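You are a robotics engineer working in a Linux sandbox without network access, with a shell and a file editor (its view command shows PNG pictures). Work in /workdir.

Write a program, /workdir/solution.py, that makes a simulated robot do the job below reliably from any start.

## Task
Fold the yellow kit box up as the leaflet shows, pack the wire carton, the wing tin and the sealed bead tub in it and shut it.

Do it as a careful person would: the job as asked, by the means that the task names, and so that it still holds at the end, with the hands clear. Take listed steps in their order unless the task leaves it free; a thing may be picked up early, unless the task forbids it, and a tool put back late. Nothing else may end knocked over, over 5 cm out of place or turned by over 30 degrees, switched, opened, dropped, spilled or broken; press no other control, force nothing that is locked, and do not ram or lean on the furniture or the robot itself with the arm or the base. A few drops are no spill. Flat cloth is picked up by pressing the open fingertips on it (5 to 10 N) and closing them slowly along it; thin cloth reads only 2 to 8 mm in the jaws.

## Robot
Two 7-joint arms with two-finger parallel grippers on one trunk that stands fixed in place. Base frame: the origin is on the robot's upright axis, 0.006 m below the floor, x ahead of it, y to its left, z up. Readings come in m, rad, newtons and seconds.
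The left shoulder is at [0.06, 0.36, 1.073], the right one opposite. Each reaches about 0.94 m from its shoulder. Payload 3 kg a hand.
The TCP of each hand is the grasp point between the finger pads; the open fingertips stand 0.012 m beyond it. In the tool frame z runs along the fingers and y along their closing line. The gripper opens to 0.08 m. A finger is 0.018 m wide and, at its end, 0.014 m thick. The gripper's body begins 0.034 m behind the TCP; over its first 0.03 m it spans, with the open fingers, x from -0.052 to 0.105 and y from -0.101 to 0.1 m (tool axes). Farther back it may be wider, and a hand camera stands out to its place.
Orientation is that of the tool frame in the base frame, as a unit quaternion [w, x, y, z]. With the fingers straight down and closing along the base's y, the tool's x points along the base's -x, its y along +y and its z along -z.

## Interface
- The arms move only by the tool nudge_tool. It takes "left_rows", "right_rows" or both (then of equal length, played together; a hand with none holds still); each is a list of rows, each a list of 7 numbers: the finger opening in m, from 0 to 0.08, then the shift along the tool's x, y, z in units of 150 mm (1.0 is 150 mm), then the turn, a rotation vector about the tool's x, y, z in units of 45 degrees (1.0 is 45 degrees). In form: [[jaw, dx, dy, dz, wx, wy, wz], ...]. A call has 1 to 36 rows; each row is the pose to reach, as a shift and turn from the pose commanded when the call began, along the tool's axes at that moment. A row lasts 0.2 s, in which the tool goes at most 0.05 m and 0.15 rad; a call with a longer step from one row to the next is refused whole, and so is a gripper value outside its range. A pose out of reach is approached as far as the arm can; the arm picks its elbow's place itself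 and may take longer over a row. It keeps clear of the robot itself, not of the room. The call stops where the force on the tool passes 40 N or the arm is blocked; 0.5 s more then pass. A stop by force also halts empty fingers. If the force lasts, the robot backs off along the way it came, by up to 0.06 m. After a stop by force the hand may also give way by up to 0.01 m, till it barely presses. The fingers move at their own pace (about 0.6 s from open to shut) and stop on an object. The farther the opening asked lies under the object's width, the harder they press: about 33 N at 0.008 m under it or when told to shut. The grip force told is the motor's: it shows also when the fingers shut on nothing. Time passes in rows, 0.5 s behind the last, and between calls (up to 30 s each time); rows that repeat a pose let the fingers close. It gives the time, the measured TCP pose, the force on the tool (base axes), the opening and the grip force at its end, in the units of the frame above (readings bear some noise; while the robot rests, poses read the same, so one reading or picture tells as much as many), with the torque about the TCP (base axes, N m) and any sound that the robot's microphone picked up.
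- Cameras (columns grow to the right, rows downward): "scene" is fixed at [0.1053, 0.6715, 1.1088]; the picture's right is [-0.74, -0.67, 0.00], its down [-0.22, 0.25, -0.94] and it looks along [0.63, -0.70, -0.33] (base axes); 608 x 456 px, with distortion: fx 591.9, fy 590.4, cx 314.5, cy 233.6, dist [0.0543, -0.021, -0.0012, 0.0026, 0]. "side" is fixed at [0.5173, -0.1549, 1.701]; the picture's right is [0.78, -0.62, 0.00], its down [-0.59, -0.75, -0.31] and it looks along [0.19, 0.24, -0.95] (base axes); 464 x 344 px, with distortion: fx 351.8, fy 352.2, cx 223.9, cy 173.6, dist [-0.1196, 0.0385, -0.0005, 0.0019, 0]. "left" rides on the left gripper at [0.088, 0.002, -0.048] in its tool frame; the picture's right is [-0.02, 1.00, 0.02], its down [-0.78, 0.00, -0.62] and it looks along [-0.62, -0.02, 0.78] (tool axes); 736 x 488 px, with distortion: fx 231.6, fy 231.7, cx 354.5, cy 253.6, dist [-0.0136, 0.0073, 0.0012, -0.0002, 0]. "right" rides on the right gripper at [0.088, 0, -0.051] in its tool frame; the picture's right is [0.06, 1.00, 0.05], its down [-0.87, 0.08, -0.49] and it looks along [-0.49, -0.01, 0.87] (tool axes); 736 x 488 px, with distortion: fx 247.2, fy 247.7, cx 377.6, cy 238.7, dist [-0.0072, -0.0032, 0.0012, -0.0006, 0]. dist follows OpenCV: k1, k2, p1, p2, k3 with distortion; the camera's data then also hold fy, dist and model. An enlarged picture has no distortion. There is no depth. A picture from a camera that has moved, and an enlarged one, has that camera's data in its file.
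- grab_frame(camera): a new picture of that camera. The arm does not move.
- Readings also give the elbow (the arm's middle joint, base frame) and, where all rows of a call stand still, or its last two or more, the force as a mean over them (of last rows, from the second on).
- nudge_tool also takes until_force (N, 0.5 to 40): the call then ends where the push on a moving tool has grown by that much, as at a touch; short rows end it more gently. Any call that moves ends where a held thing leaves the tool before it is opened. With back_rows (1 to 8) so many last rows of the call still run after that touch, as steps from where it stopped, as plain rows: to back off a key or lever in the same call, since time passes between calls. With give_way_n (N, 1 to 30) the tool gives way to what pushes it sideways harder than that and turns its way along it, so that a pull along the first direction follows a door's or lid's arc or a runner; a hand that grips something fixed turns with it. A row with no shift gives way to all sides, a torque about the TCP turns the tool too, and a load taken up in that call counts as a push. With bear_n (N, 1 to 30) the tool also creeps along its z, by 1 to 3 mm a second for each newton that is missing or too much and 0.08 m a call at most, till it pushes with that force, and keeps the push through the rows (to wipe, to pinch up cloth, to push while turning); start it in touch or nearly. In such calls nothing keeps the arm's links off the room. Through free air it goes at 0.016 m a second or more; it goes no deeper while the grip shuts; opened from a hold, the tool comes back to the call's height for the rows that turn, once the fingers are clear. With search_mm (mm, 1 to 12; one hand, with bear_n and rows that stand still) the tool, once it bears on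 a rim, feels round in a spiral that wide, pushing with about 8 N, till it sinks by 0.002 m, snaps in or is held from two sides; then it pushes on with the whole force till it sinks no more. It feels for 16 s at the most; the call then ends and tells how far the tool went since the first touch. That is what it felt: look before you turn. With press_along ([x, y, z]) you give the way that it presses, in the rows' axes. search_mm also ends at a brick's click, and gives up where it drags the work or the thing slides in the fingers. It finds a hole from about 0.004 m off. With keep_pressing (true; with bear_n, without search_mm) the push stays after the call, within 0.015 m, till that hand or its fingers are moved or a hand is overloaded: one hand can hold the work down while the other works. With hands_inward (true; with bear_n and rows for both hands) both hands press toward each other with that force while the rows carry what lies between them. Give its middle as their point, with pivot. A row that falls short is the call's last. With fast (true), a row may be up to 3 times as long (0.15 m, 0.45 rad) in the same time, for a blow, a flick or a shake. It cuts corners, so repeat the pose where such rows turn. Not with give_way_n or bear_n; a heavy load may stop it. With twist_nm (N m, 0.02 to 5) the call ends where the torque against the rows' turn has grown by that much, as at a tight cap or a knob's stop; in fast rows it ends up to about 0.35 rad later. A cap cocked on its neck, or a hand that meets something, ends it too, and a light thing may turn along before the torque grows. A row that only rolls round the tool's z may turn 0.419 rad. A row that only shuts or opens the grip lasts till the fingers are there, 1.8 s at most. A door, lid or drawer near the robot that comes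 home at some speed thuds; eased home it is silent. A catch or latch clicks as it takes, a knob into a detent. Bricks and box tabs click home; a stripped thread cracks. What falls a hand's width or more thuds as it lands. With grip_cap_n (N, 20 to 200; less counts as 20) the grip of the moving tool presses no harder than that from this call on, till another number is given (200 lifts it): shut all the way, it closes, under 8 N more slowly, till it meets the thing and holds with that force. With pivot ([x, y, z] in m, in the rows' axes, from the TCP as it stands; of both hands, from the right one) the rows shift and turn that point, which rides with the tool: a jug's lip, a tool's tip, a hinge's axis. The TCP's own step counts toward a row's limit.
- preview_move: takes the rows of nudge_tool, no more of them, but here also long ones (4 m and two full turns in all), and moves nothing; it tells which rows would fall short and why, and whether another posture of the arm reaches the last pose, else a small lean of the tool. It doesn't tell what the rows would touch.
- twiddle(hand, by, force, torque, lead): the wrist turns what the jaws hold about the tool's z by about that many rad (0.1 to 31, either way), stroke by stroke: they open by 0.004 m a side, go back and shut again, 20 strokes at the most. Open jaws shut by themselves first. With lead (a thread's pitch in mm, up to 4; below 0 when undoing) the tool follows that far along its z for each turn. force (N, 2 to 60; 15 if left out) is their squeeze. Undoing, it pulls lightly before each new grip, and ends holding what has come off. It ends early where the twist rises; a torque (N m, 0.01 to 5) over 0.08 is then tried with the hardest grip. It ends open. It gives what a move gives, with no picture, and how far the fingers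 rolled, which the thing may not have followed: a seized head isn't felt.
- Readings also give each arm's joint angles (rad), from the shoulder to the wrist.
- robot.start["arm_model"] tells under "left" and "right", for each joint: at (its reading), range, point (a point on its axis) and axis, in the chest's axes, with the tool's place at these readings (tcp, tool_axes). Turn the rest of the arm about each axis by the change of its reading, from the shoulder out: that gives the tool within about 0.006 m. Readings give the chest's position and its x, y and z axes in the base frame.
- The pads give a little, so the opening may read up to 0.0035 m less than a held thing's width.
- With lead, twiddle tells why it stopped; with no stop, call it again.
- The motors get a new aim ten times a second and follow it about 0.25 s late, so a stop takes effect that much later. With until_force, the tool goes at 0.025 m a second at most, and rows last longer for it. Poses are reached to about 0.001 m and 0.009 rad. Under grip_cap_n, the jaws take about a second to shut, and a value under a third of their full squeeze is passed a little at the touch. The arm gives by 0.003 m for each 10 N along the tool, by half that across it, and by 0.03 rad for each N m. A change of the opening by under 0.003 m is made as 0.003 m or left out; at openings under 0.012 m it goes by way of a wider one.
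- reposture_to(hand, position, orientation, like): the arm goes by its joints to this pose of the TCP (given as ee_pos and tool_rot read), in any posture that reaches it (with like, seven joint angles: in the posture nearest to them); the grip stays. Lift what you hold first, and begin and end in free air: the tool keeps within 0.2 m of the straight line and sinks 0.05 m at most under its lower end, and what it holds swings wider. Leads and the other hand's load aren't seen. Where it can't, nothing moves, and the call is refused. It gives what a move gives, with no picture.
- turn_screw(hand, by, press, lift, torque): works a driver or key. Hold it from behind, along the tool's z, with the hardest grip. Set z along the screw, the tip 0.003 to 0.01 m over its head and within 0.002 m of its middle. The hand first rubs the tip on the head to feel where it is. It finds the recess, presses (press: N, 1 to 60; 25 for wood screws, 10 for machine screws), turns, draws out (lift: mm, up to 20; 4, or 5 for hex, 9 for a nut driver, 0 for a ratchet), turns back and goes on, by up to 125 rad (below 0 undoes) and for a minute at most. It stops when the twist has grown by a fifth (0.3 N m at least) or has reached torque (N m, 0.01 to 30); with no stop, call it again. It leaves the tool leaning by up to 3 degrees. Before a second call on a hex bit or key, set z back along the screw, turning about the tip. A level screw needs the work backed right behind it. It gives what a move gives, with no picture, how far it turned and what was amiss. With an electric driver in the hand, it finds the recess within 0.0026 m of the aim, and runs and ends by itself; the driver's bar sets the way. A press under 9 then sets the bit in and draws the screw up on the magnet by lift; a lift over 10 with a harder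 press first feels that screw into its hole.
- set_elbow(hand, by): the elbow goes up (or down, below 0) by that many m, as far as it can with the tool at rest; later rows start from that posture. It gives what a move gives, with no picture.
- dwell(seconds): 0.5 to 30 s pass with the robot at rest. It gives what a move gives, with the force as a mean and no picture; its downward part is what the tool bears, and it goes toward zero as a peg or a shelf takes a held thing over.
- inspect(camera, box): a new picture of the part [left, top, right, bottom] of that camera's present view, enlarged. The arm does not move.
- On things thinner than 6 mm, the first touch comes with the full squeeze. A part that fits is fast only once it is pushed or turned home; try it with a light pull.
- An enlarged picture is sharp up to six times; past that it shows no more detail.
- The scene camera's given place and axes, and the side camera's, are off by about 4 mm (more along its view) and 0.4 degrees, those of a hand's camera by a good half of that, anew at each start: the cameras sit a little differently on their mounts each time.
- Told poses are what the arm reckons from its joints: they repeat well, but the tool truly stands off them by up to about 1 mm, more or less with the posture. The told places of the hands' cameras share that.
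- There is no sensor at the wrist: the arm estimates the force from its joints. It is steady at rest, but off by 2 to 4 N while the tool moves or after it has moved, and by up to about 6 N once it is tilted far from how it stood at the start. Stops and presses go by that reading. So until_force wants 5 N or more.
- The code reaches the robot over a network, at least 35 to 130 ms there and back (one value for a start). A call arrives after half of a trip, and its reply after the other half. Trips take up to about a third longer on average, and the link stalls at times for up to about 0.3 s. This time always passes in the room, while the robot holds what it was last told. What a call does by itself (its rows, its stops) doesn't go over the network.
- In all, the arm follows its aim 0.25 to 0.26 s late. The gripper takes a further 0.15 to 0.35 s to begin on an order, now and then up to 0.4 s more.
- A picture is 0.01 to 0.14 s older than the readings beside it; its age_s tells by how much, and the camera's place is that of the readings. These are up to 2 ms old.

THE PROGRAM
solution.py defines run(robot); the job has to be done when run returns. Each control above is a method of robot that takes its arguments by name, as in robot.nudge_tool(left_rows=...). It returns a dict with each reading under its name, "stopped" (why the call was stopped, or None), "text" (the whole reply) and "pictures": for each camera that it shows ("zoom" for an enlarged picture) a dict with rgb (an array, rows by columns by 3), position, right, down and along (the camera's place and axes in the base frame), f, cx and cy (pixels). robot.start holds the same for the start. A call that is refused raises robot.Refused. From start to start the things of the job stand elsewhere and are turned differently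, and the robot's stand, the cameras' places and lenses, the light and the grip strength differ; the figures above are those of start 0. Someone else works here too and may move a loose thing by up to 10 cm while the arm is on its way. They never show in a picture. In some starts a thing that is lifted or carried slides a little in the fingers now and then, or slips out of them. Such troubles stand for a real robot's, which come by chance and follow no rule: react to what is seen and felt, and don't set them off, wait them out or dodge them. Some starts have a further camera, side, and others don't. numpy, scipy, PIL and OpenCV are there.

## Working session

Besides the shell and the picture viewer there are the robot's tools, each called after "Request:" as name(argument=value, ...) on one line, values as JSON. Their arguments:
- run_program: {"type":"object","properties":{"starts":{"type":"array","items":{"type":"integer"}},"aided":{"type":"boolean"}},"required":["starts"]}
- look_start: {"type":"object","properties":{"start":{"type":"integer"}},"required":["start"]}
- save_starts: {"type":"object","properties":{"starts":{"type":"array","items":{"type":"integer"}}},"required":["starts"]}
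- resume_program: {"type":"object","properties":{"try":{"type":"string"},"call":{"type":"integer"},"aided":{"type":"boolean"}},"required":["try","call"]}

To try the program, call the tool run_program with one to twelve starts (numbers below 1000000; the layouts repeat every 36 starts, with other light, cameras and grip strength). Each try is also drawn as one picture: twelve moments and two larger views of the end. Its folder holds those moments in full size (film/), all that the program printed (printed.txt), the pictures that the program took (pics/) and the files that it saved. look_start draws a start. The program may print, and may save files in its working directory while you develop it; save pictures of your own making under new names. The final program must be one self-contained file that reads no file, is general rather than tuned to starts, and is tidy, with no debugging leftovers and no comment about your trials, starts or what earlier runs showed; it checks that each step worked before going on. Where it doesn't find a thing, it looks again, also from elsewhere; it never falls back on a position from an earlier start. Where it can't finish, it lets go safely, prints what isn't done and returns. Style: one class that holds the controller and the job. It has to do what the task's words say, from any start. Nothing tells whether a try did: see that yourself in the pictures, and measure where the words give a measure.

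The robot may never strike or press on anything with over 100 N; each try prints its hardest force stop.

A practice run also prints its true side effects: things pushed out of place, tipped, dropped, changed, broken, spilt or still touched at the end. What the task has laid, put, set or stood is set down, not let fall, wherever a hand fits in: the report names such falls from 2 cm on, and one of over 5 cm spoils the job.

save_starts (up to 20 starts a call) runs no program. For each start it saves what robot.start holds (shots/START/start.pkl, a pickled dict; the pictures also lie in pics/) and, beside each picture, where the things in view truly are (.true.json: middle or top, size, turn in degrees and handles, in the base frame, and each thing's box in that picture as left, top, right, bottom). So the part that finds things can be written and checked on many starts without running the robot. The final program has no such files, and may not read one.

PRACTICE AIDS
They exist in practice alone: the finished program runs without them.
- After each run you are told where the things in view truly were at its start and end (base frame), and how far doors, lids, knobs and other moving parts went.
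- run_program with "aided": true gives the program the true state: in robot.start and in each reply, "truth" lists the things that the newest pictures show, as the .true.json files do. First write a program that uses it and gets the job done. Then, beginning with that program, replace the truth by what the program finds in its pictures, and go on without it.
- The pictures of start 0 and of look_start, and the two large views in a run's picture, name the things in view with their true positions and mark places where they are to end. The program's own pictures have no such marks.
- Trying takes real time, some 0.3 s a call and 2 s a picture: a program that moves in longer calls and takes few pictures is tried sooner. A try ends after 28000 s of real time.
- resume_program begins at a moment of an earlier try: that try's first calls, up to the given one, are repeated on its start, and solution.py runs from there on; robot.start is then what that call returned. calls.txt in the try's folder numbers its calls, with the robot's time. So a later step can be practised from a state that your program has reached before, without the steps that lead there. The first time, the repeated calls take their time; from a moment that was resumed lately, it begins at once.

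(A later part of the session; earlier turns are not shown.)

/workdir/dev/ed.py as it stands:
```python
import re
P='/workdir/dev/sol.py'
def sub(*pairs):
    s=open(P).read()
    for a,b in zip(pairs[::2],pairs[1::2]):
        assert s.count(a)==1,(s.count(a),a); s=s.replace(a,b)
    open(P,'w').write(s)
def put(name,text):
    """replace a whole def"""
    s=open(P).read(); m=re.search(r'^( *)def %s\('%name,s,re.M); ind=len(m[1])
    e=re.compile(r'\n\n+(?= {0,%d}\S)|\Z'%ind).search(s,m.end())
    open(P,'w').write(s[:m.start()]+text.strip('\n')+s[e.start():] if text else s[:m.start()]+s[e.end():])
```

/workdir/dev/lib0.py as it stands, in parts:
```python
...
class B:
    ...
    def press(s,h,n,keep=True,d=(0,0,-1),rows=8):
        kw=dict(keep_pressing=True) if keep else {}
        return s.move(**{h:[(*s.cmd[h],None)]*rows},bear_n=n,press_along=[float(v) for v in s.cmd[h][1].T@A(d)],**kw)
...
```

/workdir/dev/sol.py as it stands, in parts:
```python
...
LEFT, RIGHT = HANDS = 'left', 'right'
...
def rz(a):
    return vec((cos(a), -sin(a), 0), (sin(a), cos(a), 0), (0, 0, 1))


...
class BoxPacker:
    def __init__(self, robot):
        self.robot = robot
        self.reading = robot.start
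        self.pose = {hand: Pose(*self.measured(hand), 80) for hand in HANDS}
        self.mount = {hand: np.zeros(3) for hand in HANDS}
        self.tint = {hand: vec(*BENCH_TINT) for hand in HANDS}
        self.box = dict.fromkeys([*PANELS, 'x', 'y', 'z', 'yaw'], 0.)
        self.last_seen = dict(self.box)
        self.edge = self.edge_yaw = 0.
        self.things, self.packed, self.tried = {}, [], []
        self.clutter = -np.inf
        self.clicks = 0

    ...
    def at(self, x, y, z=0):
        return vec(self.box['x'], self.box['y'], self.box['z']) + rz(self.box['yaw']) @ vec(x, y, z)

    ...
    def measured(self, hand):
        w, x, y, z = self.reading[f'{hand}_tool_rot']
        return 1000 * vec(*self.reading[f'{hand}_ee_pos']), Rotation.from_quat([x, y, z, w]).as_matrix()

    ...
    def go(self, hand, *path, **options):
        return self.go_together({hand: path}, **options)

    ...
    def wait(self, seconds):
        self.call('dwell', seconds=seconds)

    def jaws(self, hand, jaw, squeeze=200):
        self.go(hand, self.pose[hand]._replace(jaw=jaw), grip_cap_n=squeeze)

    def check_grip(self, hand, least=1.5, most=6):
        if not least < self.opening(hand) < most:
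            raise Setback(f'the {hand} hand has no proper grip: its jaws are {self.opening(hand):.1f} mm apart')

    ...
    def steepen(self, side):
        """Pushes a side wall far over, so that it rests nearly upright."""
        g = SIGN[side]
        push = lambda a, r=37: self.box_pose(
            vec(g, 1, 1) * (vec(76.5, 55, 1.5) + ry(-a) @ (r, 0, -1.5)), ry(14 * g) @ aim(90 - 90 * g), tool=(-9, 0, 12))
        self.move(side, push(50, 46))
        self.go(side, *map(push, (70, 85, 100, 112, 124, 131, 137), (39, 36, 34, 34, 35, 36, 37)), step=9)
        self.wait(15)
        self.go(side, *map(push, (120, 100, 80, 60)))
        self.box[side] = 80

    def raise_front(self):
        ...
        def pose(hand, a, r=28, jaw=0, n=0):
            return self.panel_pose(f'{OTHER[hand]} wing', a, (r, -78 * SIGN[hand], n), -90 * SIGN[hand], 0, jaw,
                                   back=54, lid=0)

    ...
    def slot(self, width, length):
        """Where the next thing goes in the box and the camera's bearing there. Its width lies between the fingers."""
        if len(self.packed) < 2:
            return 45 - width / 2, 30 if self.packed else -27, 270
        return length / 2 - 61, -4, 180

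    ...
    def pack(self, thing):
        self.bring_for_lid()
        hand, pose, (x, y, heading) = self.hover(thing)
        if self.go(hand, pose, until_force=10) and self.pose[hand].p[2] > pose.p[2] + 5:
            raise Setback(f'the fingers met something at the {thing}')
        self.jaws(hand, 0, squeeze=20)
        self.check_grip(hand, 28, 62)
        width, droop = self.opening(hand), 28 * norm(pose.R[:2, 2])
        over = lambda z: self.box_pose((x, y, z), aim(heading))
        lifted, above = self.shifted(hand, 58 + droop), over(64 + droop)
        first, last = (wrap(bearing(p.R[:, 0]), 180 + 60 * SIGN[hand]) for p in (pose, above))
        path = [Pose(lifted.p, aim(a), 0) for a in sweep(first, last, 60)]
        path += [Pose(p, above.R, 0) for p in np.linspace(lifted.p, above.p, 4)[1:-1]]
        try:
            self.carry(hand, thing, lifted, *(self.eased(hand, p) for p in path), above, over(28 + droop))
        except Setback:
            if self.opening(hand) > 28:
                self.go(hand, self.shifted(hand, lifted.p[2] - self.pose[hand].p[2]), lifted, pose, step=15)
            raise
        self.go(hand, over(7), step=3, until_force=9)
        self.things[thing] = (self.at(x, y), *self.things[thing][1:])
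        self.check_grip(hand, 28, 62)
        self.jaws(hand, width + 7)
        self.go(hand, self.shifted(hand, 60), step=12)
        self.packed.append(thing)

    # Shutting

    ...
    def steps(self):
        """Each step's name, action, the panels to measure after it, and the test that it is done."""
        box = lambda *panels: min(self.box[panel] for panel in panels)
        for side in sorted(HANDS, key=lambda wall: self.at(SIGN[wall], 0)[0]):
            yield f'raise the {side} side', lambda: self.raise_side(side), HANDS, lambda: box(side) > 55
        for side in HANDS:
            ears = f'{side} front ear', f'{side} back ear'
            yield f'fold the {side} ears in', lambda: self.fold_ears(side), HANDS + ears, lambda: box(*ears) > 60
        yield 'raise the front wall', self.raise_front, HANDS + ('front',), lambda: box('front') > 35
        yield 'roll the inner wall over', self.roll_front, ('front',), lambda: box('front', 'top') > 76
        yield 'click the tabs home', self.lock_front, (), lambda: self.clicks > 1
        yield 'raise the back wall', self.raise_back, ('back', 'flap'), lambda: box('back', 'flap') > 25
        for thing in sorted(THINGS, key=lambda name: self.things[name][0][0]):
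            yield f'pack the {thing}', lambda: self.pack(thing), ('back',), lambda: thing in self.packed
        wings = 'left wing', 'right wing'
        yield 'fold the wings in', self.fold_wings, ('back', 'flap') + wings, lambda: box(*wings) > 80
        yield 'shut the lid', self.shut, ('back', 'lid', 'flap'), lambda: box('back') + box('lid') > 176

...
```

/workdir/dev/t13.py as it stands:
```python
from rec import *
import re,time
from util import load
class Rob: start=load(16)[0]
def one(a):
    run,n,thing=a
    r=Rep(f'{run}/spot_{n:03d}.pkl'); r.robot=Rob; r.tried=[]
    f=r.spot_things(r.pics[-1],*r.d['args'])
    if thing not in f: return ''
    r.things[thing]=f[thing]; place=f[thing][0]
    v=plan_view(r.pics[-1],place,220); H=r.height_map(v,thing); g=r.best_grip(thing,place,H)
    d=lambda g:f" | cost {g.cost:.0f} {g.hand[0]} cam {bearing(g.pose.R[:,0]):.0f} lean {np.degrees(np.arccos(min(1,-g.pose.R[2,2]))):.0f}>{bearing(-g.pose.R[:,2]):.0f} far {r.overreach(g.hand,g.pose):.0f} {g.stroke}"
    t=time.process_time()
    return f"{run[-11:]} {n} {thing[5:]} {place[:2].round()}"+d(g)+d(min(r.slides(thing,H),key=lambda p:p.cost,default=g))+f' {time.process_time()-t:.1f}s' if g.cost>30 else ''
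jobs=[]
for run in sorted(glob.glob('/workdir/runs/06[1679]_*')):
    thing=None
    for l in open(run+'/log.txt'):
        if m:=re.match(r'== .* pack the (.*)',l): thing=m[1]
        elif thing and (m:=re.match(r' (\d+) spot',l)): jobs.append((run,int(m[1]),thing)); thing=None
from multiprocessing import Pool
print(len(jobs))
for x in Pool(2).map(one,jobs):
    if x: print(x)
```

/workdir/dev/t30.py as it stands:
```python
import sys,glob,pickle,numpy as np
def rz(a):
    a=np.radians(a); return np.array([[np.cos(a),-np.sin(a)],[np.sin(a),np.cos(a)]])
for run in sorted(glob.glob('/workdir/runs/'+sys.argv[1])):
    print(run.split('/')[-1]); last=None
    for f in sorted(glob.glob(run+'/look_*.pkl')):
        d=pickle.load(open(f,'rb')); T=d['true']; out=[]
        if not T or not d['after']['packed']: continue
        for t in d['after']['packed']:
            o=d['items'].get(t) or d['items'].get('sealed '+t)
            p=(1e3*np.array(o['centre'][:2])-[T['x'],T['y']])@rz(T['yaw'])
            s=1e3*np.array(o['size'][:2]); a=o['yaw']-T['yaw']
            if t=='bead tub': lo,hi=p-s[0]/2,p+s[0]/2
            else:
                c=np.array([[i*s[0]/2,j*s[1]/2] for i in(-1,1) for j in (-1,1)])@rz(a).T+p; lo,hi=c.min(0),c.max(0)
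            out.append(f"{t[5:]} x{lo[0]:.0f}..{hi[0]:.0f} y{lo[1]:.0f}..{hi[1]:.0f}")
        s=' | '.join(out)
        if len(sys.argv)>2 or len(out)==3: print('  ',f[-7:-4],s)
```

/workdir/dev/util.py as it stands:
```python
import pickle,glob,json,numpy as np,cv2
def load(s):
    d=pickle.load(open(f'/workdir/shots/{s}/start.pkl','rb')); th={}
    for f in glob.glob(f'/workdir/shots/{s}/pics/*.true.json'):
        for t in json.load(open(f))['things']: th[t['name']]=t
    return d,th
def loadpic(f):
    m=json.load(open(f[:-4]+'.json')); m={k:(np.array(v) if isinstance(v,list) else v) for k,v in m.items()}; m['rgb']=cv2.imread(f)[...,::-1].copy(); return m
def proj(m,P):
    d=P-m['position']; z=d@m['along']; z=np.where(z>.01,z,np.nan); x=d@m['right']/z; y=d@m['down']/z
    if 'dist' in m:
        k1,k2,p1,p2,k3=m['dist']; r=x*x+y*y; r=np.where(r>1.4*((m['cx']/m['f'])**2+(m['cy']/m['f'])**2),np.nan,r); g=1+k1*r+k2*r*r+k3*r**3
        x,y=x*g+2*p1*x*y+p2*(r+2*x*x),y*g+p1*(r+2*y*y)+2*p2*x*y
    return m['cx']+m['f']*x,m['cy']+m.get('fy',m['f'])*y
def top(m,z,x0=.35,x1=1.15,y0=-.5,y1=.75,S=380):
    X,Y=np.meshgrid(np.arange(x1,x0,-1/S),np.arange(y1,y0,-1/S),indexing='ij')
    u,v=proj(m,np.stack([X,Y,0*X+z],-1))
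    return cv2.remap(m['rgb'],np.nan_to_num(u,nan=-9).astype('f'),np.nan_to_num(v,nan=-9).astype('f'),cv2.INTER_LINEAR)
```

```bash
cd /workdir && for r in 148 144 51 149; do echo $r; grep -A14 -E '^== .* pack' runs/080_start$r/log.txt | grep -E 'pack the|spot|look' | awk '/wings/{exit} {print}' | cut -c1-130 | tail -9; grep -E 'pack:9(1[0-9]|2[0-9])' runs/080_start$r/full.txt | grep -E ' (x|y|ya|ti)=' | sed -E 's/stopped.*(one|now l)//' | cut -c1-120; done
```

```text
148
== 394 t=796 pack the wing tin
 398 spot tin [1.6 0.6] 1 [ 2. -1.]
 406 spot tin [1.5 1.1] 1 [-1. -2.]
 414 spot tin [3.1 0.1] -0 [ 3. -1.]
 422 spot tin [2.6 0.1] -0 [-1. -2.]
 442 look 633,44,66 err -0.8 -0.1 -0.4 ba=38/39
 463 look 633,27,66 err -0.8 1.4 -0.0
 508 look 650,41,65 err 0.2 -0.1 -0.6 ba=38/41 fl=48/46 lw=92/96 rw=96/98
 524 look 632,33,66 err 0.2 0.7 0.0
144
 388 look 629,94,66 err -2.4 -0.6 -0.2 ba=38/38
== 388 t=801 pack the wing tin
 392 spot tin [-2.4 -0.5] -0 [-1.  0.]
 400 spot tin [-7.1  2.8] 1 [-1. -1.]
 421 look 630,95,66 err -2.4 -1.1 -0.2 ba=38/38
 442 look 621,12,66 err -2.9 -0.6 0.2
 486 look 633,23,65 err -0.9 -1.6 -0.6 ba=38/40 fl=46/46 lw=93/97 rw=98/98
 502 look 627,80,66 err -0.9 -0.6 -0.4
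 546 look 629,80,61 err -1.9 -0.1 0.4 ba=88/87 li=102/93 fl=86/86
51
 403 spot tin [-1.5  0.3] -0 [-1.  0.] tub [-3.6  4.7] -14 [-1.  0.]
 411 spot
 415 spot tin [-1.6 -0. ] -0 [-1.  0.] tub [-3.5  4.8] -14 [-1.  0.]
 423 spot
 431 spot tin [-1.5  0.9] 0 [-1. -1.] tub [-3.6  5. ] -14 [0. 0.]
 441 spot tin [-2.7  1.1] 1 [-3. -3.]
 461 look 615,123,66 err -1.9 0.5 -0.3 ba=38/38
 482 look 615,60,66 err -1.4 1.0 0.3
 527 look 625,71,65 err -0.4 -0.5 -0.1 ba=40/40 fl=45/46 lw=96/95 rw=97/97
149
== 400 t=791 pack the bead tub
 416 look 615,44,66 err -0.1 0.5 0.4
 420 spot tin [-1.4  6.2] -0 [-1. -1.] tub [-0.6  0.4] 32 [-1. -1.]
 428 spot tub [-0.1  0.4] -13 [0. 1.]
 450 look 615,44,66 err 0.4 -0.0 0.4 ba=37/38
 471 look 615,23,66 err -0.1 0.1 0.0
 517 look 627,36,66 err 0.9 -0.4 -0.2 ba=40/41 fl=46/45 lw=94/96 rw=97/98
 533 look 615,82,66 err 0.4 -0.4 0.4
 578 look 620,80,62 err 0.4 0.1 0.6 ba=87/87 li=90/89 fl=86/89
```

```bash
cd /workdir && python3 dev/t30.py '0[67]*_start*' | awk '/start/{if(l)print p; print; l=0; next} {if(!l)print; l++; p=$0} END{print p}' | grep -B1 -A1 -E '^  ' | grep -v '^--' | head -80
```

```text
061_start1
   518 tub x-0..44 y-46..-2 | tin x14..47 y2..50 | carton x-62..-13 y-30..19
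   636 tub x-0..44 y-48..-4 | tin x20..53 y-3..45 | carton x-61..-11 y-34..16
061_start16
   418 tub x3..45 y-41..1 | tin x1..42 y9..67 | carton x-63..-17 y-24..22
   521 tub x2..44 y-45..-3 | tin x-1..41 y5..63 | carton x-63..-16 y-30..18
061_start2
   421 tub x4..45 y-43..-2 | tin x6..44 y3..57 | carton x-63..-18 y-26..20
   524 tub x2..43 y-49..-8 | tin x5..43 y-1..53 | carton x-62..-14 y-33..15
061_start3
   447 tin x12..50 y-54..1 | tub x2..45 y7..50 | carton x-64..-18 y-26..20
   563 tin x14..54 y-58..-1 | tub x0..43 y3..46 | carton x-61..-13 y-30..17
061_start6
   484 carton x-3..45 y-52..-4 | tub x4..46 y2..44 | tin x-62..-10 y-25..11
   603 carton x-1..51 y-58..-6 | tub x3..45 y0..42 | tin x-62..-8 y-30..8
061_start8
   426 tin x-8..46 y-37..1 | carton x-4..46 y7..57 | tub x-65..-21 y-25..19
   529 tin x-7..47 y-39..-1 | carton x-4..45 y6..56 | tub x-61..-17 y-28..16
062_start1
   599 tub x-2..42 y-47..-3 | tin x15..48 y-2..47 | carton x-61..-11 y-32..17
   643 tub x-1..43 y-46..-2 | tin x15..48 y-0..48 | carton x-61..-11 y-33..17
063_start3
   528 tin x15..55 y-58..-2 | tub x2..45 y3..46 | carton x-63..-16 y-30..17
   572 tin x17..56 y-58..-2 | tub x1..44 y4..47 | carton x-63..-16 y-31..17
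064_start3
   579 tin x17..55 y-59..-4 | tub x-0..43 y3..46 | carton x-62..-14 y-29..19
   624 tin x18..56 y-59..-4 | tub x1..44 y2..45 | carton x-62..-14 y-29..18
065_start1
   646 tub x-0..44 y-48..-4 | tin x20..53 y-3..45 | carton x-61..-11 y-34..16
   666 tub x-0..44 y-48..-4 | tin x20..54 y-2..46 | carton x-60..-10 y-33..16
066_start10
   431 tub x0..45 y-49..-4 | tin x6..45 y3..59 | carton x-60..-11 y-25..24
   579 tub x-12..33 y-57..-12 | tin x3..43 y-4..53 | carton x-61..-12 y-32..17
066_start11
   469 tin x-9..45 y-43..-6 | tub x5..45 y14..54 | carton x-63..-19 y-24..20
   547 tin x-10..44 y-42..-5 | tub x5..45 y15..55 | carton x-64..-20 y-23..22
066_start4
066_start7
   473 tub x4..47 y-46..-3 | tin x12..45 y8..56 | carton x-59..-13 y-26..21
   581 tub x5..48 y-51..-8 | tin x15..48 y5..53 | carton x-54..-5 y-33..16
066_start9
067_start11
   425 tin x6..44 y-53..1 | tub x5..45 y10..50 | carton x-60..-16 y-26..18
   534 tin x4..41 y-56..-2 | tub x3..43 y5..45 | carton x-60..-15 y-29..15
067_start12
067_start13
   446 tub x6..45 y-45..-6 | tin x6..45 y5..59 | carton x-60..-16 y-25..19
   571 tub x7..46 y-49..-10 | tin x6..44 y1..55 | carton x-59..-12 y-31..16
067_start4
   425 tub x6..45 y-44..-5 | carton x-4..43 y13..60 | tin x-65..-11 y-19..18
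   551 tub x1..40 y-57..-18 | carton x-6..43 y6..55 | tin x-65..-10 y-29..10
067_start5
   445 tin x-6..47 y-44..-7 | carton x-1..45 y8..54 | tub x-58..-14 y-23..21
   571 tin x-7..46 y-51..-14 | carton x-3..43 y2..49 | tub x-58..-14 y-31..13
067_start9
   422 tin x6..44 y-55..0 | tub x5..45 y10..50 | carton x-59..-15 y-27..17
   530 tin x5..44 y-59..-3 | tub x4..44 y7..47 | carton x-59..-14 y-31..14
068_start12
069_start12
   415 carton x-7..43 y-52..-2 | tin x6..44 y6..60 | tub x-62..-17 y-26..19
   524 carton x-7..42 y-56..-7 | tin x4..43 y2..57 | tub x-59..-14 y-33..12
069_start14
   473 carton x-2..45 y-47..0 | tub x6..46 y13..53 | tin x-62..-6 y-20..19
   582 carton x-6..42 y-52..-4 | tub x3..43 y8..48 | tin x-63..-6 y-26..15
069_start15
069_start17
   471 tub x4..46 y-47..-5 | tin x9..46 y3..56 | carton x-63..-17 y-26..20
   596 tub x4..46 y-50..-8 | tin x9..46 y1..54 | carton x-63..-15 y-32..16
069_start18
   457 tin x-10..46 y-48..-9 | tub x6..47 y11..52 | carton x-62..-18 y-22..21
   565 tin x-10..46 y-52..-13 | tub x4..45 y5..46 | carton x-62..-16 y-31..15
069_start19
   453 tub x4..45 y-49..-8 | carton x-2..45 y5..52 | tin x-62..-27 y-28..22
   580 tub x5..46 y-53..-12 | carton x-4..43 y3..51 | tin x-61..-25 y-35..17
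070_start15
072_start15
   462 tub x1..45 y-46..-2 | carton x-4..43 y9..56 | tin x-65..-26 y-30..26
   462 tub x1..45 y-46..-2 | carton x-4..43 y9..56 | tin x-65..-26 y-30..26
073_start17
   490 tub x3..45 y-48..-6 | tin x8..45 y4..57 | carton x-60..-14 y-25..21
```

```bash
cd /workdir; for f in runs/0[678]*/log.txt; do grep -E 'look.* li=' $f | tail -1 | sed -E "s/.*(ba=.*)/\1/" ; done | cut -c1-30 | sort | uniq -c | sort -k3 | head -50; grep -n "slot" dev/sol.py dev/mock.py dev/t13.py
```

```text
      1 ba=87/87 li=100/94 fl=86/86
      1 ba=88/87 li=102/92 fl=86/87 lw
      1 ba=88/87 li=102/93 fl=86/86
      1 ba=87/87 li=105/94 fl=86/86
      1 ba=163/50 li=13/37
      1 ba=106/86 li=80/80 fl=48/91
      1 ba=90/87 li=88/93 fl=86/86
      1 ba=90/87 li=88/94 fl=86/85
      1 ba=87/87 li=90/89 fl=86/89
      1 ba=90/87 li=90/94 fl=86/85
      1 ba=88/87 li=90/94 fl=86/86
      3 ba=87/87 li=92/93 fl=86/86
      1 ba=87/87 li=92/94 fl=86/86
      1 ba=88/87 li=93/93
      1 ba=87/87 li=93/94
      1 ba=90/87 li=94/93
      1 ba=90/87 li=94/93 fl=86/86
      1 ba=87/87 li=94/93 fl=86/87
      1 ba=88/87 li=94/93 fl=86/87
      1 ba=84/87 li=94/94
      3 ba=87/87 li=94/94
      1 ba=87/87 li=94/94 fl=86/85
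      2 ba=87/87 li=94/94 fl=86/86
      2 ba=88/87 li=94/94 fl=86/86
      1 ba=87/87 li=94/95
      1 ba=88/87 li=98/94 fl=86/85
      1 ba=87/87 li=98/94 fl=86/86
dev/sol.py:20:Plan = namedtuple('Plan', 'cost hand pose slot stroke')
dev/sol.py:732:        """Pinches the double wall so that its tabs drop into their slots, then presses on its top until they click."""
dev/sol.py:800:    def slot(self, width, length):
dev/sol.py:847:            x, y, heading = self.slot(width, length)
dev/sol.py:878:            _, hand, pose, slot, stroke = min([grip, *slides], key=lambda plan: plan.cost)
dev/sol.py:885:                if slot:
dev/sol.py:886:                    return hand, pose, slot
```

```bash
cd /workdir/dev && python3 - <<'EOF'
from ed import *
put('slot','''    def slot(self, width, length):
        """Where the next thing comes down in the box, its width between the fingers, and the camera's bearing there."""
        far = 45 - width / 2
        return ((far, 57 - length / 2, 270), (far, length / 2 - 54, 270), (length / 2 - 64, -2, 180))[len(self.packed)]
''')
sub('''        self.things[thing] = (self.at(x, y), *self.things[thing][1:])
        self.check_grip(hand, 28, 62)
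        self.jaws(hand, width + 7)
''','''        self.things[thing] = (self.at(x, y), *self.things[thing][1:])
        self.check_grip(hand, 28, 62)
        if self.packed:  # the flap and the wings need room along the walls
            inward = rz(self.box['yaw'] + heading) @ (-13, 0, 1)
            self.go(hand, self.pose[hand]._replace(p=self.pose[hand].p + inward), step=3)
        self.jaws(hand, width + 7)
''')
sub('''        self.wait(15)
        self.go(RIGHT, press(80), step=8)
''','''        self.wait(15)
        self.lid_gap = (self.measured(RIGHT)[0] - self.pose[RIGHT].p)[2]
        self.go(RIGHT, press(80), step=8)
''')
sub('''        self.clutter = -np.inf
''','''        self.clutter, self.lid_gap = -np.inf, np.inf
''')
sub('''lambda: box('back') + box('lid') > 176''','''lambda: self.lid_gap < 4 and box('back') + box('lid') > 176''')
EOF
grep -h -E 'pack:92[0-9]' ../runs/080_start*/full.txt | grep -E 'stopped|F[5-9]|F[0-9][0-9]' | cut -c1-200 | head -30; grep -h -A1 'press_lid r F' ../runs/0[67]*/full.txt | grep -B1 -E 'press_lid +$|press_lid   ' | grep 'r F' | sed -E 's/.*press_lid //' | cut -c1-40 | sort | uniq -c
```

```text
411 pack:921 go r F3 o53.0 g18 e13 stopped in row 11 (right hand): the force on the tool changed by as much as was asked; the commanded pose now  
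389 pack:921 go r F5 o36.5 g18 e3  
421 pack:921 go r F1 o44.1 g18 e3 stopped in row 8 (right hand): the force on the tool changed by as much as was asked; the commanded pose now l 
384 pack:921 go r F1 o44.3 g20 e7 stopped in row 9 (right hand): the force on the tool changed by as much as was asked; the commanded pose now l 
432 pack:921 go r F0 o36.6 g20 e6 stopped in row 9 (right hand): the force on the tool changed by as much as was asked; the commanded pose now l 
390 pack:921 go r F1 o45.9 g20 e4 stopped in row 9 (right hand): the force on the tool changed by as much as was asked; the commanded pose now l 
392 pack:925 go r F5 o52.9 e1  
375 pack:921 go r F5 o41.6 g21 e3  
423 pack:921 go r F5 o47.7 g17 e3  
502 pack:921 go r F6 o45.1 g21 e2  
435 pack:921 go r F0 o41.9 g18 e8 stopped in row 8 (right hand): the force on the tool changed by as much as was asked; the commanded pose now l 
356 pack:921 go r F5 o42.4 g22 e1  
389 pack:921 go r F8 o45.9 g22 e3  
452 pack:921 go l F2 o55.6 g22 e11 stopped in row 9 (left hand): the force on the tool changed by as much as was asked; the commanded pose now li 
      1 r F1 o37.8 e1  li=93 fl=86
      1 r F2 o37.7 e1  li=92 fl=87
      1 r F3 o37.8 e0  fl=85 li=94
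      1 r F3 o37.8 e1  li=93 fl=86
      2 r F3 o37.8 e1  li=93 fl=87
      1 r F3 o38.0 e1  li=93 fl=86
      1 r F4 o37.7 e1  x=610 fl=87 li=93
      1 r F4 o37.8 e1  li=92 fl=87
      1 r F4 o37.8 e1  li=94 fl=86
      1 r F4 o37.8 e1  ya=60 li=94 fl=86
      1 r F4 o37.9 e1  ya=60 li=93 fl=86
      1 r F4 o38.0 e1  li=93 fl=86
      1 r F4 o38.3 e1  li=93 fl=87
      1 r F5 o37.7 e1  fl=86 li=93
      1 r F5 o37.8 e0  x=617 li=94 fl=86
      1 r F5 o37.8 e1  li=93 fl=86
      1 r F5 o37.8 e1  li=93 rw=96 fl=86
      1 r F5 o37.8 e1  li=94 fl=86
```

```bash
cd /workdir/dev && python3 - <<'EOF'
from ed import *
sub('''        if self.packed:  # the flap and the wings need room along the walls
            inward = rz(self.box['yaw'] + heading) @ (-13, 0, 1)
            self.go(hand, self.pose[hand]._replace(p=self.pose[hand].p + inward), step=3)
''','''        inward = 13 * (bool(self.packed) - pose.R[2, 0])  # the flap and the wings need room along the walls
        self.go(hand, self.pose[hand]._replace(p=self.pose[hand].p - above.R @ (inward, 0, 2)), step=3)
''')
EOF
grep -n "def pack" -A30 sol.py | tail -14; cd ..; dev/B state=080_start149:304
```

```text
918-                self.go(hand, self.shifted(hand, lifted.p[2] - self.pose[hand].p[2]), lifted, pose, step=15)
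919-            raise
920-        self.go(hand, over(7), step=3, until_force=9)
921-        self.things[thing] = (self.at(x, y), *self.things[thing][1:])
922-        self.check_grip(hand, 28, 62)
923-        inward = 13 * (bool(self.packed) - pose.R[2, 0])  # the flap and the wings need room along the walls
924-        self.go(hand, self.pose[hand]._replace(p=self.pose[hand].p - above.R @ (inward, 0, 2)), step=3)
925-        self.jaws(hand, width + 7)
926-        self.go(hand, self.shifted(hand, 60), step=12)
927-        self.packed.append(thing)
928-
929-    # Shutting
930-
931-    def lid_point(self, panel, r, n, **bends):
```

Request:
resume_program(try="080_start149", call=304, aided=true)

```text
start 149: the program ran to its end; ended at 1138 s after 275 calls; force stops 0; side effects: none; picture: runs/081_start149/film.png
truly, at the start (base frame, m): yellow kit box middle [0.653, 0.149, 0.739], turned 12.0 degrees; wire carton middle [0.735, -0.094, 0.746], turned 13.0 degrees; yellow kit box inside top [0.653, 0.151, 0.741], turned 12.0 degrees; wing tin middle [0.598, -0.074, 0.746], turned 166.0 degrees; sealed bead tub middle [0.807, -0.101, 0.747], turned 13.0 degrees; yellow kit box left back ear middle [0.537, 0.22, 0.739], turned to 0.0 degrees (shut 90.0, open 0.0); yellow kit box left side middle [0.556, 0.128, 0.739], turned to 0.0 degrees (shut 90.0, open 0.0); yellow kit box back wall middle [0.634, 0.241, 0.739], turned to -0.0 degrees (shut 90.0, open 0.0); yellow kit box left lid wing middle [0.527, 0.312, 0.739], turned to 0.0 degrees (shut 90.0, open 0.0); round punch middle [0.614, -0.191, 0.769], turned -87.0 degrees; yellow kit box lid middle [0.615, 0.328, 0.739], turned to 0.0 degrees (shut 90.0, open 0.0); round punch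 middle [0.663, -0.189, 0.769], turned -87.0 degrees; yellow kit box left front ear middle [0.577, 0.034, 0.739], turned to -0.0 degrees (shut 90.0, open 0.0); yellow kit box right back ear middle [0.73, 0.262, 0.739], turned to 0.0 degrees (shut 90.0, open 0.0); round punch middle [0.711, -0.187, 0.769], turned -87.0 degrees; yellow kit box front wall middle [0.673, 0.057, 0.739], turned to -0.0 degrees (shut 90.0, open 0.0)
truly, at the end (base frame, m): yellow kit box middle [0.618, 0.081, 0.739], turned 61.0 degrees; yellow kit box inside top [0.616, 0.082, 0.741], turned 61.0 degrees; yellow kit box right side middle [0.654, 0.149, 0.762], turned to 89.4 degrees (shut 90.0, open 0.0); yellow kit box right lid wing middle [0.647, 0.145, 0.766], turned to 96.8 degrees (shut 90.0, open 0.0); yellow kit box lid middle [0.611, 0.085, 0.783], turned to 94.1 degrees (shut 90.0, open 0.0); yellow kit box wall top middle [0.678, 0.049, 0.785], turned to 82.7 degrees (shut 90.0, open 0.0); yellow kit box lid flap middle [0.67, 0.053, 0.763], turned to 85.5 degrees (shut 90.0, open 0.0); yellow kit box inner wall middle [0.674, 0.05, 0.763], turned to 96.4 degrees (shut 90.0, open 0.0); yellow kit box front wall middle [0.681, 0.047, 0.762], turned to 89.4 degrees (shut 90.0, open 0.0); yellow kit box back wall middle [0.554, 0.116, 0.762], turned to 87.3 degrees (shut 90.0, open 0.0); yellow kit box left lid wing middle [0.58, 0.022, 0.766], turned to 96.2 degrees (shut 90.0, open 0.0); yellow kit box left side middle [0.581, 0.015, 0.762], turned to 90.8 degrees (shut 90.0, open 0.0); box leaflet middle [0.948, 0.188, 0.87], turned -79.0 degrees; round punch middle [0.614, -0.191, 0.769], turned -87.0 degrees; guide plate middle [0.628, -0.353, 0.745], turned -73.0 degrees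; round punch middle [0.663, -0.189, 0.769], turned -87.0 degrees
truly, parts that move: yellow kit box left back ear turns from 90 (shut) to 0 (open) degrees: 0 at the start, 0 to 156.9 on the way, 89.4 at the end; yellow kit box left side turns from 90 (shut) to 0 (open) degrees: 0 at the start, 0 to 119.9 on the way, 90.8 at the end; yellow kit box back wall turns from 90 (shut) to 0 (open) degrees: -0 at the start, -1.2 to 90.7 on the way, 87.3 at the end; yellow kit box left lid wing turns from 90 (shut) to 0 (open) degrees: 0 at the start, -1 to 161.8 on the way, 96.2 at the end; yellow kit box lid turns from 90 (shut) to 0 (open) degrees: 0 at the start, -2.3 to 94.1 on the way, 94.1 at the end; yellow kit box left front ear turns from 90 (shut) to 0 (open) degrees: -0 at the start, -0 to 145.9 on the way, 89.6 at the end; yellow kit box right back ear turns from 90 (shut) to 0 (open) degrees: 0 at the start, -1 to 161.3 on the way, 89.6 at the end; yellow kit box front wall turns from 90 (shut) to 0 (open) degrees: -0 at the start, -0.1 to 91.1 on the way, 89.4 at the end
```

```bash
cd /workdir && python3 dev/t30.py '081*' all; dev/A '081*'; grep -E 'pack:92' runs/081_start149/full.txt | cut -c1-120; dev/B state=080_start148:394
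```

```text
081_start149
   353 tin x7..44 y3..56
   369 tin x7..44 y5..58
   402 tin x6..43 y6..59 | carton x-2..44 y-40..6
   418 tin x7..44 y7..60 | carton x-2..44 y-40..6
   451 tin x7..44 y7..60 | carton x-2..44 y-40..6 | tub x-53..-9 y-25..19
   472 tin x7..45 y7..60 | carton x-1..45 y-40..6 | tub x-53..-9 y-25..19
   517 tin x4..42 y4..58 | carton x-3..43 y-42..4 | tub x-50..-6 y-28..16
   533 tin x6..44 y4..57 | carton x-2..45 y-42..5 | tub x-49..-5 y-28..16
   577 tin x7..44 y5..58 | carton x-1..46 y-43..4 | tub x-49..-5 y-29..15
# 081_start149
 422 spot carton [-0.5  4.9] -0 [0. 0.] tub [-0.6  0.4] -13 [-2. -1.]
 ! 499 fold_wings:785 go r F3 o30.0 e20 the held thing left the tool
END 577 t=1138
342 pack:920 go r F5 o36.0 g18 e3  
343 pack:924 go r F4 o36.0 g18 e1  
344 pack:925 jaws r F1 o43.0 e0  
345 pack:926 go r F2 o43.0 e0  
391 pack:920 go r F1 o45.9 g20 e5 stopped in row 9 (right hand): the force on the tool changed by as much as was asked; 
392 pack:924 go r F3 o45.9 g21 e1  
393 pack:925 jaws r F3 o52.9 e1  
394 pack:926 go r F2 o52.9 e1  
440 pack:920 go r F1 o42.6 g17 e4 stopped in row 9 (right hand): the force on the tool changed by as much as was asked; 
441 pack:924 go r F2 o42.6 g21 e1  
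442 pack:925 jaws r F2 o49.7 e1  
443 pack:926 go r F2 o49.7 e1  
```

Request:
resume_program(try="080_start148", call=394, aided=true)

```text
start 148: the program ran to its end; ended at 1115 s after 160 calls; force stops 0; side effects: none; picture: runs/082_start148/film.png
truly, at the start (base frame, m): yellow kit box middle [0.712, 0.112, 0.746], turned 26.0 degrees; wire carton middle [0.738, -0.16, 0.754], turned -65.0 degrees; yellow kit box inside top [0.711, 0.114, 0.748], turned 26.0 degrees; wing tin middle [0.862, -0.097, 0.753], turned -153.0 degrees; sealed bead tub middle [0.613, -0.128, 0.756], turned -113.0 degrees; round punch middle [0.667, -0.233, 0.773], turned -85.0 degrees; yellow kit box left lid wing middle [0.552, 0.242, 0.746], turned to 0.0 degrees (shut 90.0, open 0.0); yellow kit box left back ear middle [0.582, 0.154, 0.746], turned to 0.0 degrees (shut 90.0, open 0.0); round punch middle [0.709, -0.229, 0.773], turned -85.0 degrees; guide plate middle [0.653, -0.393, 0.752], turned -89.0 degrees; yellow kit box lid middle [0.633, 0.277, 0.746], turned to 0.0 degrees (shut 90.0, open 0.0); yellow kit box back wall middle [0.671, 0.197, 0.746], turned to -0.0 degrees (shut 90.0, open 0.0); round punch middle [0.752, -0.225, 0.773], turned -85.0 degrees; yellow kit box left side middle [0.623, 0.069, 0.746], turned to -0.0 degrees (shut 90.0, open 0.0); yellow kit box lid flap middle [0.597, 0.354, 0.746], turned to 0.0 degrees (shut 90.0, open 0.0); round punch middle [0.794, -0.221, 0.773], turned -85.0 degrees
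truly, at the end (base frame, m): yellow kit box middle [0.645, 0.037, 0.746], turned 59.0 degrees; yellow kit box inside top [0.644, 0.038, 0.748], turned 59.0 degrees; yellow kit box right side middle [0.685, 0.103, 0.769], turned to 89.3 degrees (shut 90.0, open 0.0); yellow kit box right lid wing middle [0.677, 0.099, 0.773], turned to 97.1 degrees (shut 90.0, open 0.0); yellow kit box lid middle [0.639, 0.041, 0.79], turned to 93.5 degrees (shut 90.0, open 0.0); yellow kit box wall top middle [0.704, 0.002, 0.792], turned to 81.0 degrees (shut 90.0, open 0.0); yellow kit box lid flap middle [0.697, 0.006, 0.771], turned to 86.1 degrees (shut 90.0, open 0.0); yellow kit box inner wall middle [0.701, 0.004, 0.77], turned to 98.0 degrees (shut 90.0, open 0.0); yellow kit box front wall middle [0.707, 0.0, 0.769], turned to 89.4 degrees (shut 90.0, open 0.0); yellow kit box back wall middle [0.583, 0.074, 0.769], turned to 87.3 degrees (shut 90.0, open 0.0); yellow kit box left lid wing middle [0.606, -0.021, 0.773], turned to 96.2 degrees (shut 90.0, open 0.0); yellow kit box left side middle [0.606, -0.029, 0.769], turned to 90.1 degrees (shut 90.0, open 0.0); box leaflet middle [1.018, 0.14, 0.877], turned -85.0 degrees; round punch middle [0.667, -0.233, 0.773], turned -85.0 degrees; guide plate middle [0.653, -0.393, 0.752], turned -89.0 degrees; round punch middle [0.709, -0.229, 0.773], turned -85.0 degrees
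truly, parts that move: yellow kit box left lid wing turns from 90 (shut) to 0 (open) degrees: 0 at the start, -1.3 to 161.9 on the way, 96.2 at the end; yellow kit box left back ear turns from 90 (shut) to 0 (open) degrees: 0 at the start, 0 to 155.4 on the way, 89.4 at the end; yellow kit box lid turns from 90 (shut) to 0 (open) degrees: 0 at the start, -2.5 to 93.5 on the way, 93.5 at the end; yellow kit box back wall turns from 90 (shut) to 0 (open) degrees: -0 at the start, -1.1 to 90.6 on the way, 87.3 at the end; yellow kit box left side turns from 90 (shut) to 0 (open) degrees: -0 at the start, -0 to 119.7 on the way, 90.1 at the end; yellow kit box lid flap turns from 90 (shut) to 0 (open) degrees: 0 at the start, -2.5 to 91.4 on the way, 86.1 at the end; yellow kit box right side turns from 90 (shut) to 0 (open) degrees: -0 at the start, -0 to 134.7 on the way, 89.3 at the end; yellow kit box right back ear turns from 90 (shut) to 0 (open) degrees: 0 at the start, -0.4 to 159.3 on the way, 89.4 at the end
```

```bash
cd /workdir && python3 dev/t30.py '082*' all; dev/A '082*'; grep -E 'pack:92|press_lid' runs/082_start148/full.txt | cut -c1-120; cp dev/sol.py dev/sol_082.py; dev/B
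```

```text
082_start148
   443 tub x4..43 y-42..-3 | carton x-0..48 y11..59 | tin x-54..-0 y-19..18
   464 tub x5..44 y-43..-4 | carton x-0..48 y11..59 | tin x-54..-0 y-19..18
   508 tub x2..41 y-48..-9 | carton x-1..45 y5..51 | tin x-54..0 y-25..13
   552 tub x3..42 y-51..-12 | carton x-2..45 y5..52 | tin x-55..0 y-26..12
# 082_start148
 ! 408 pack:903 hover r F3 o0.0 e5 touch
END 552 t=1114
432 pack:920 go r F0 o36.6 g20 e7 stopped in row 9 (right hand): the force on the tool changed by as much as was asked; 
433 pack:924 go r F1 o36.6 g21 e1  
434 pack:925 jaws r F0 o43.7 e1  
435 pack:926 go r F1 o43.7 e0  
538 shut:940 press_lid r F2 o38.1 e0  
539 shut:940 press_lid r F4 o37.8 e1  fl=86 li=93
540 shut:940 press_lid   
541 shut:940 press_lid r F2 o38.1 e0  
```

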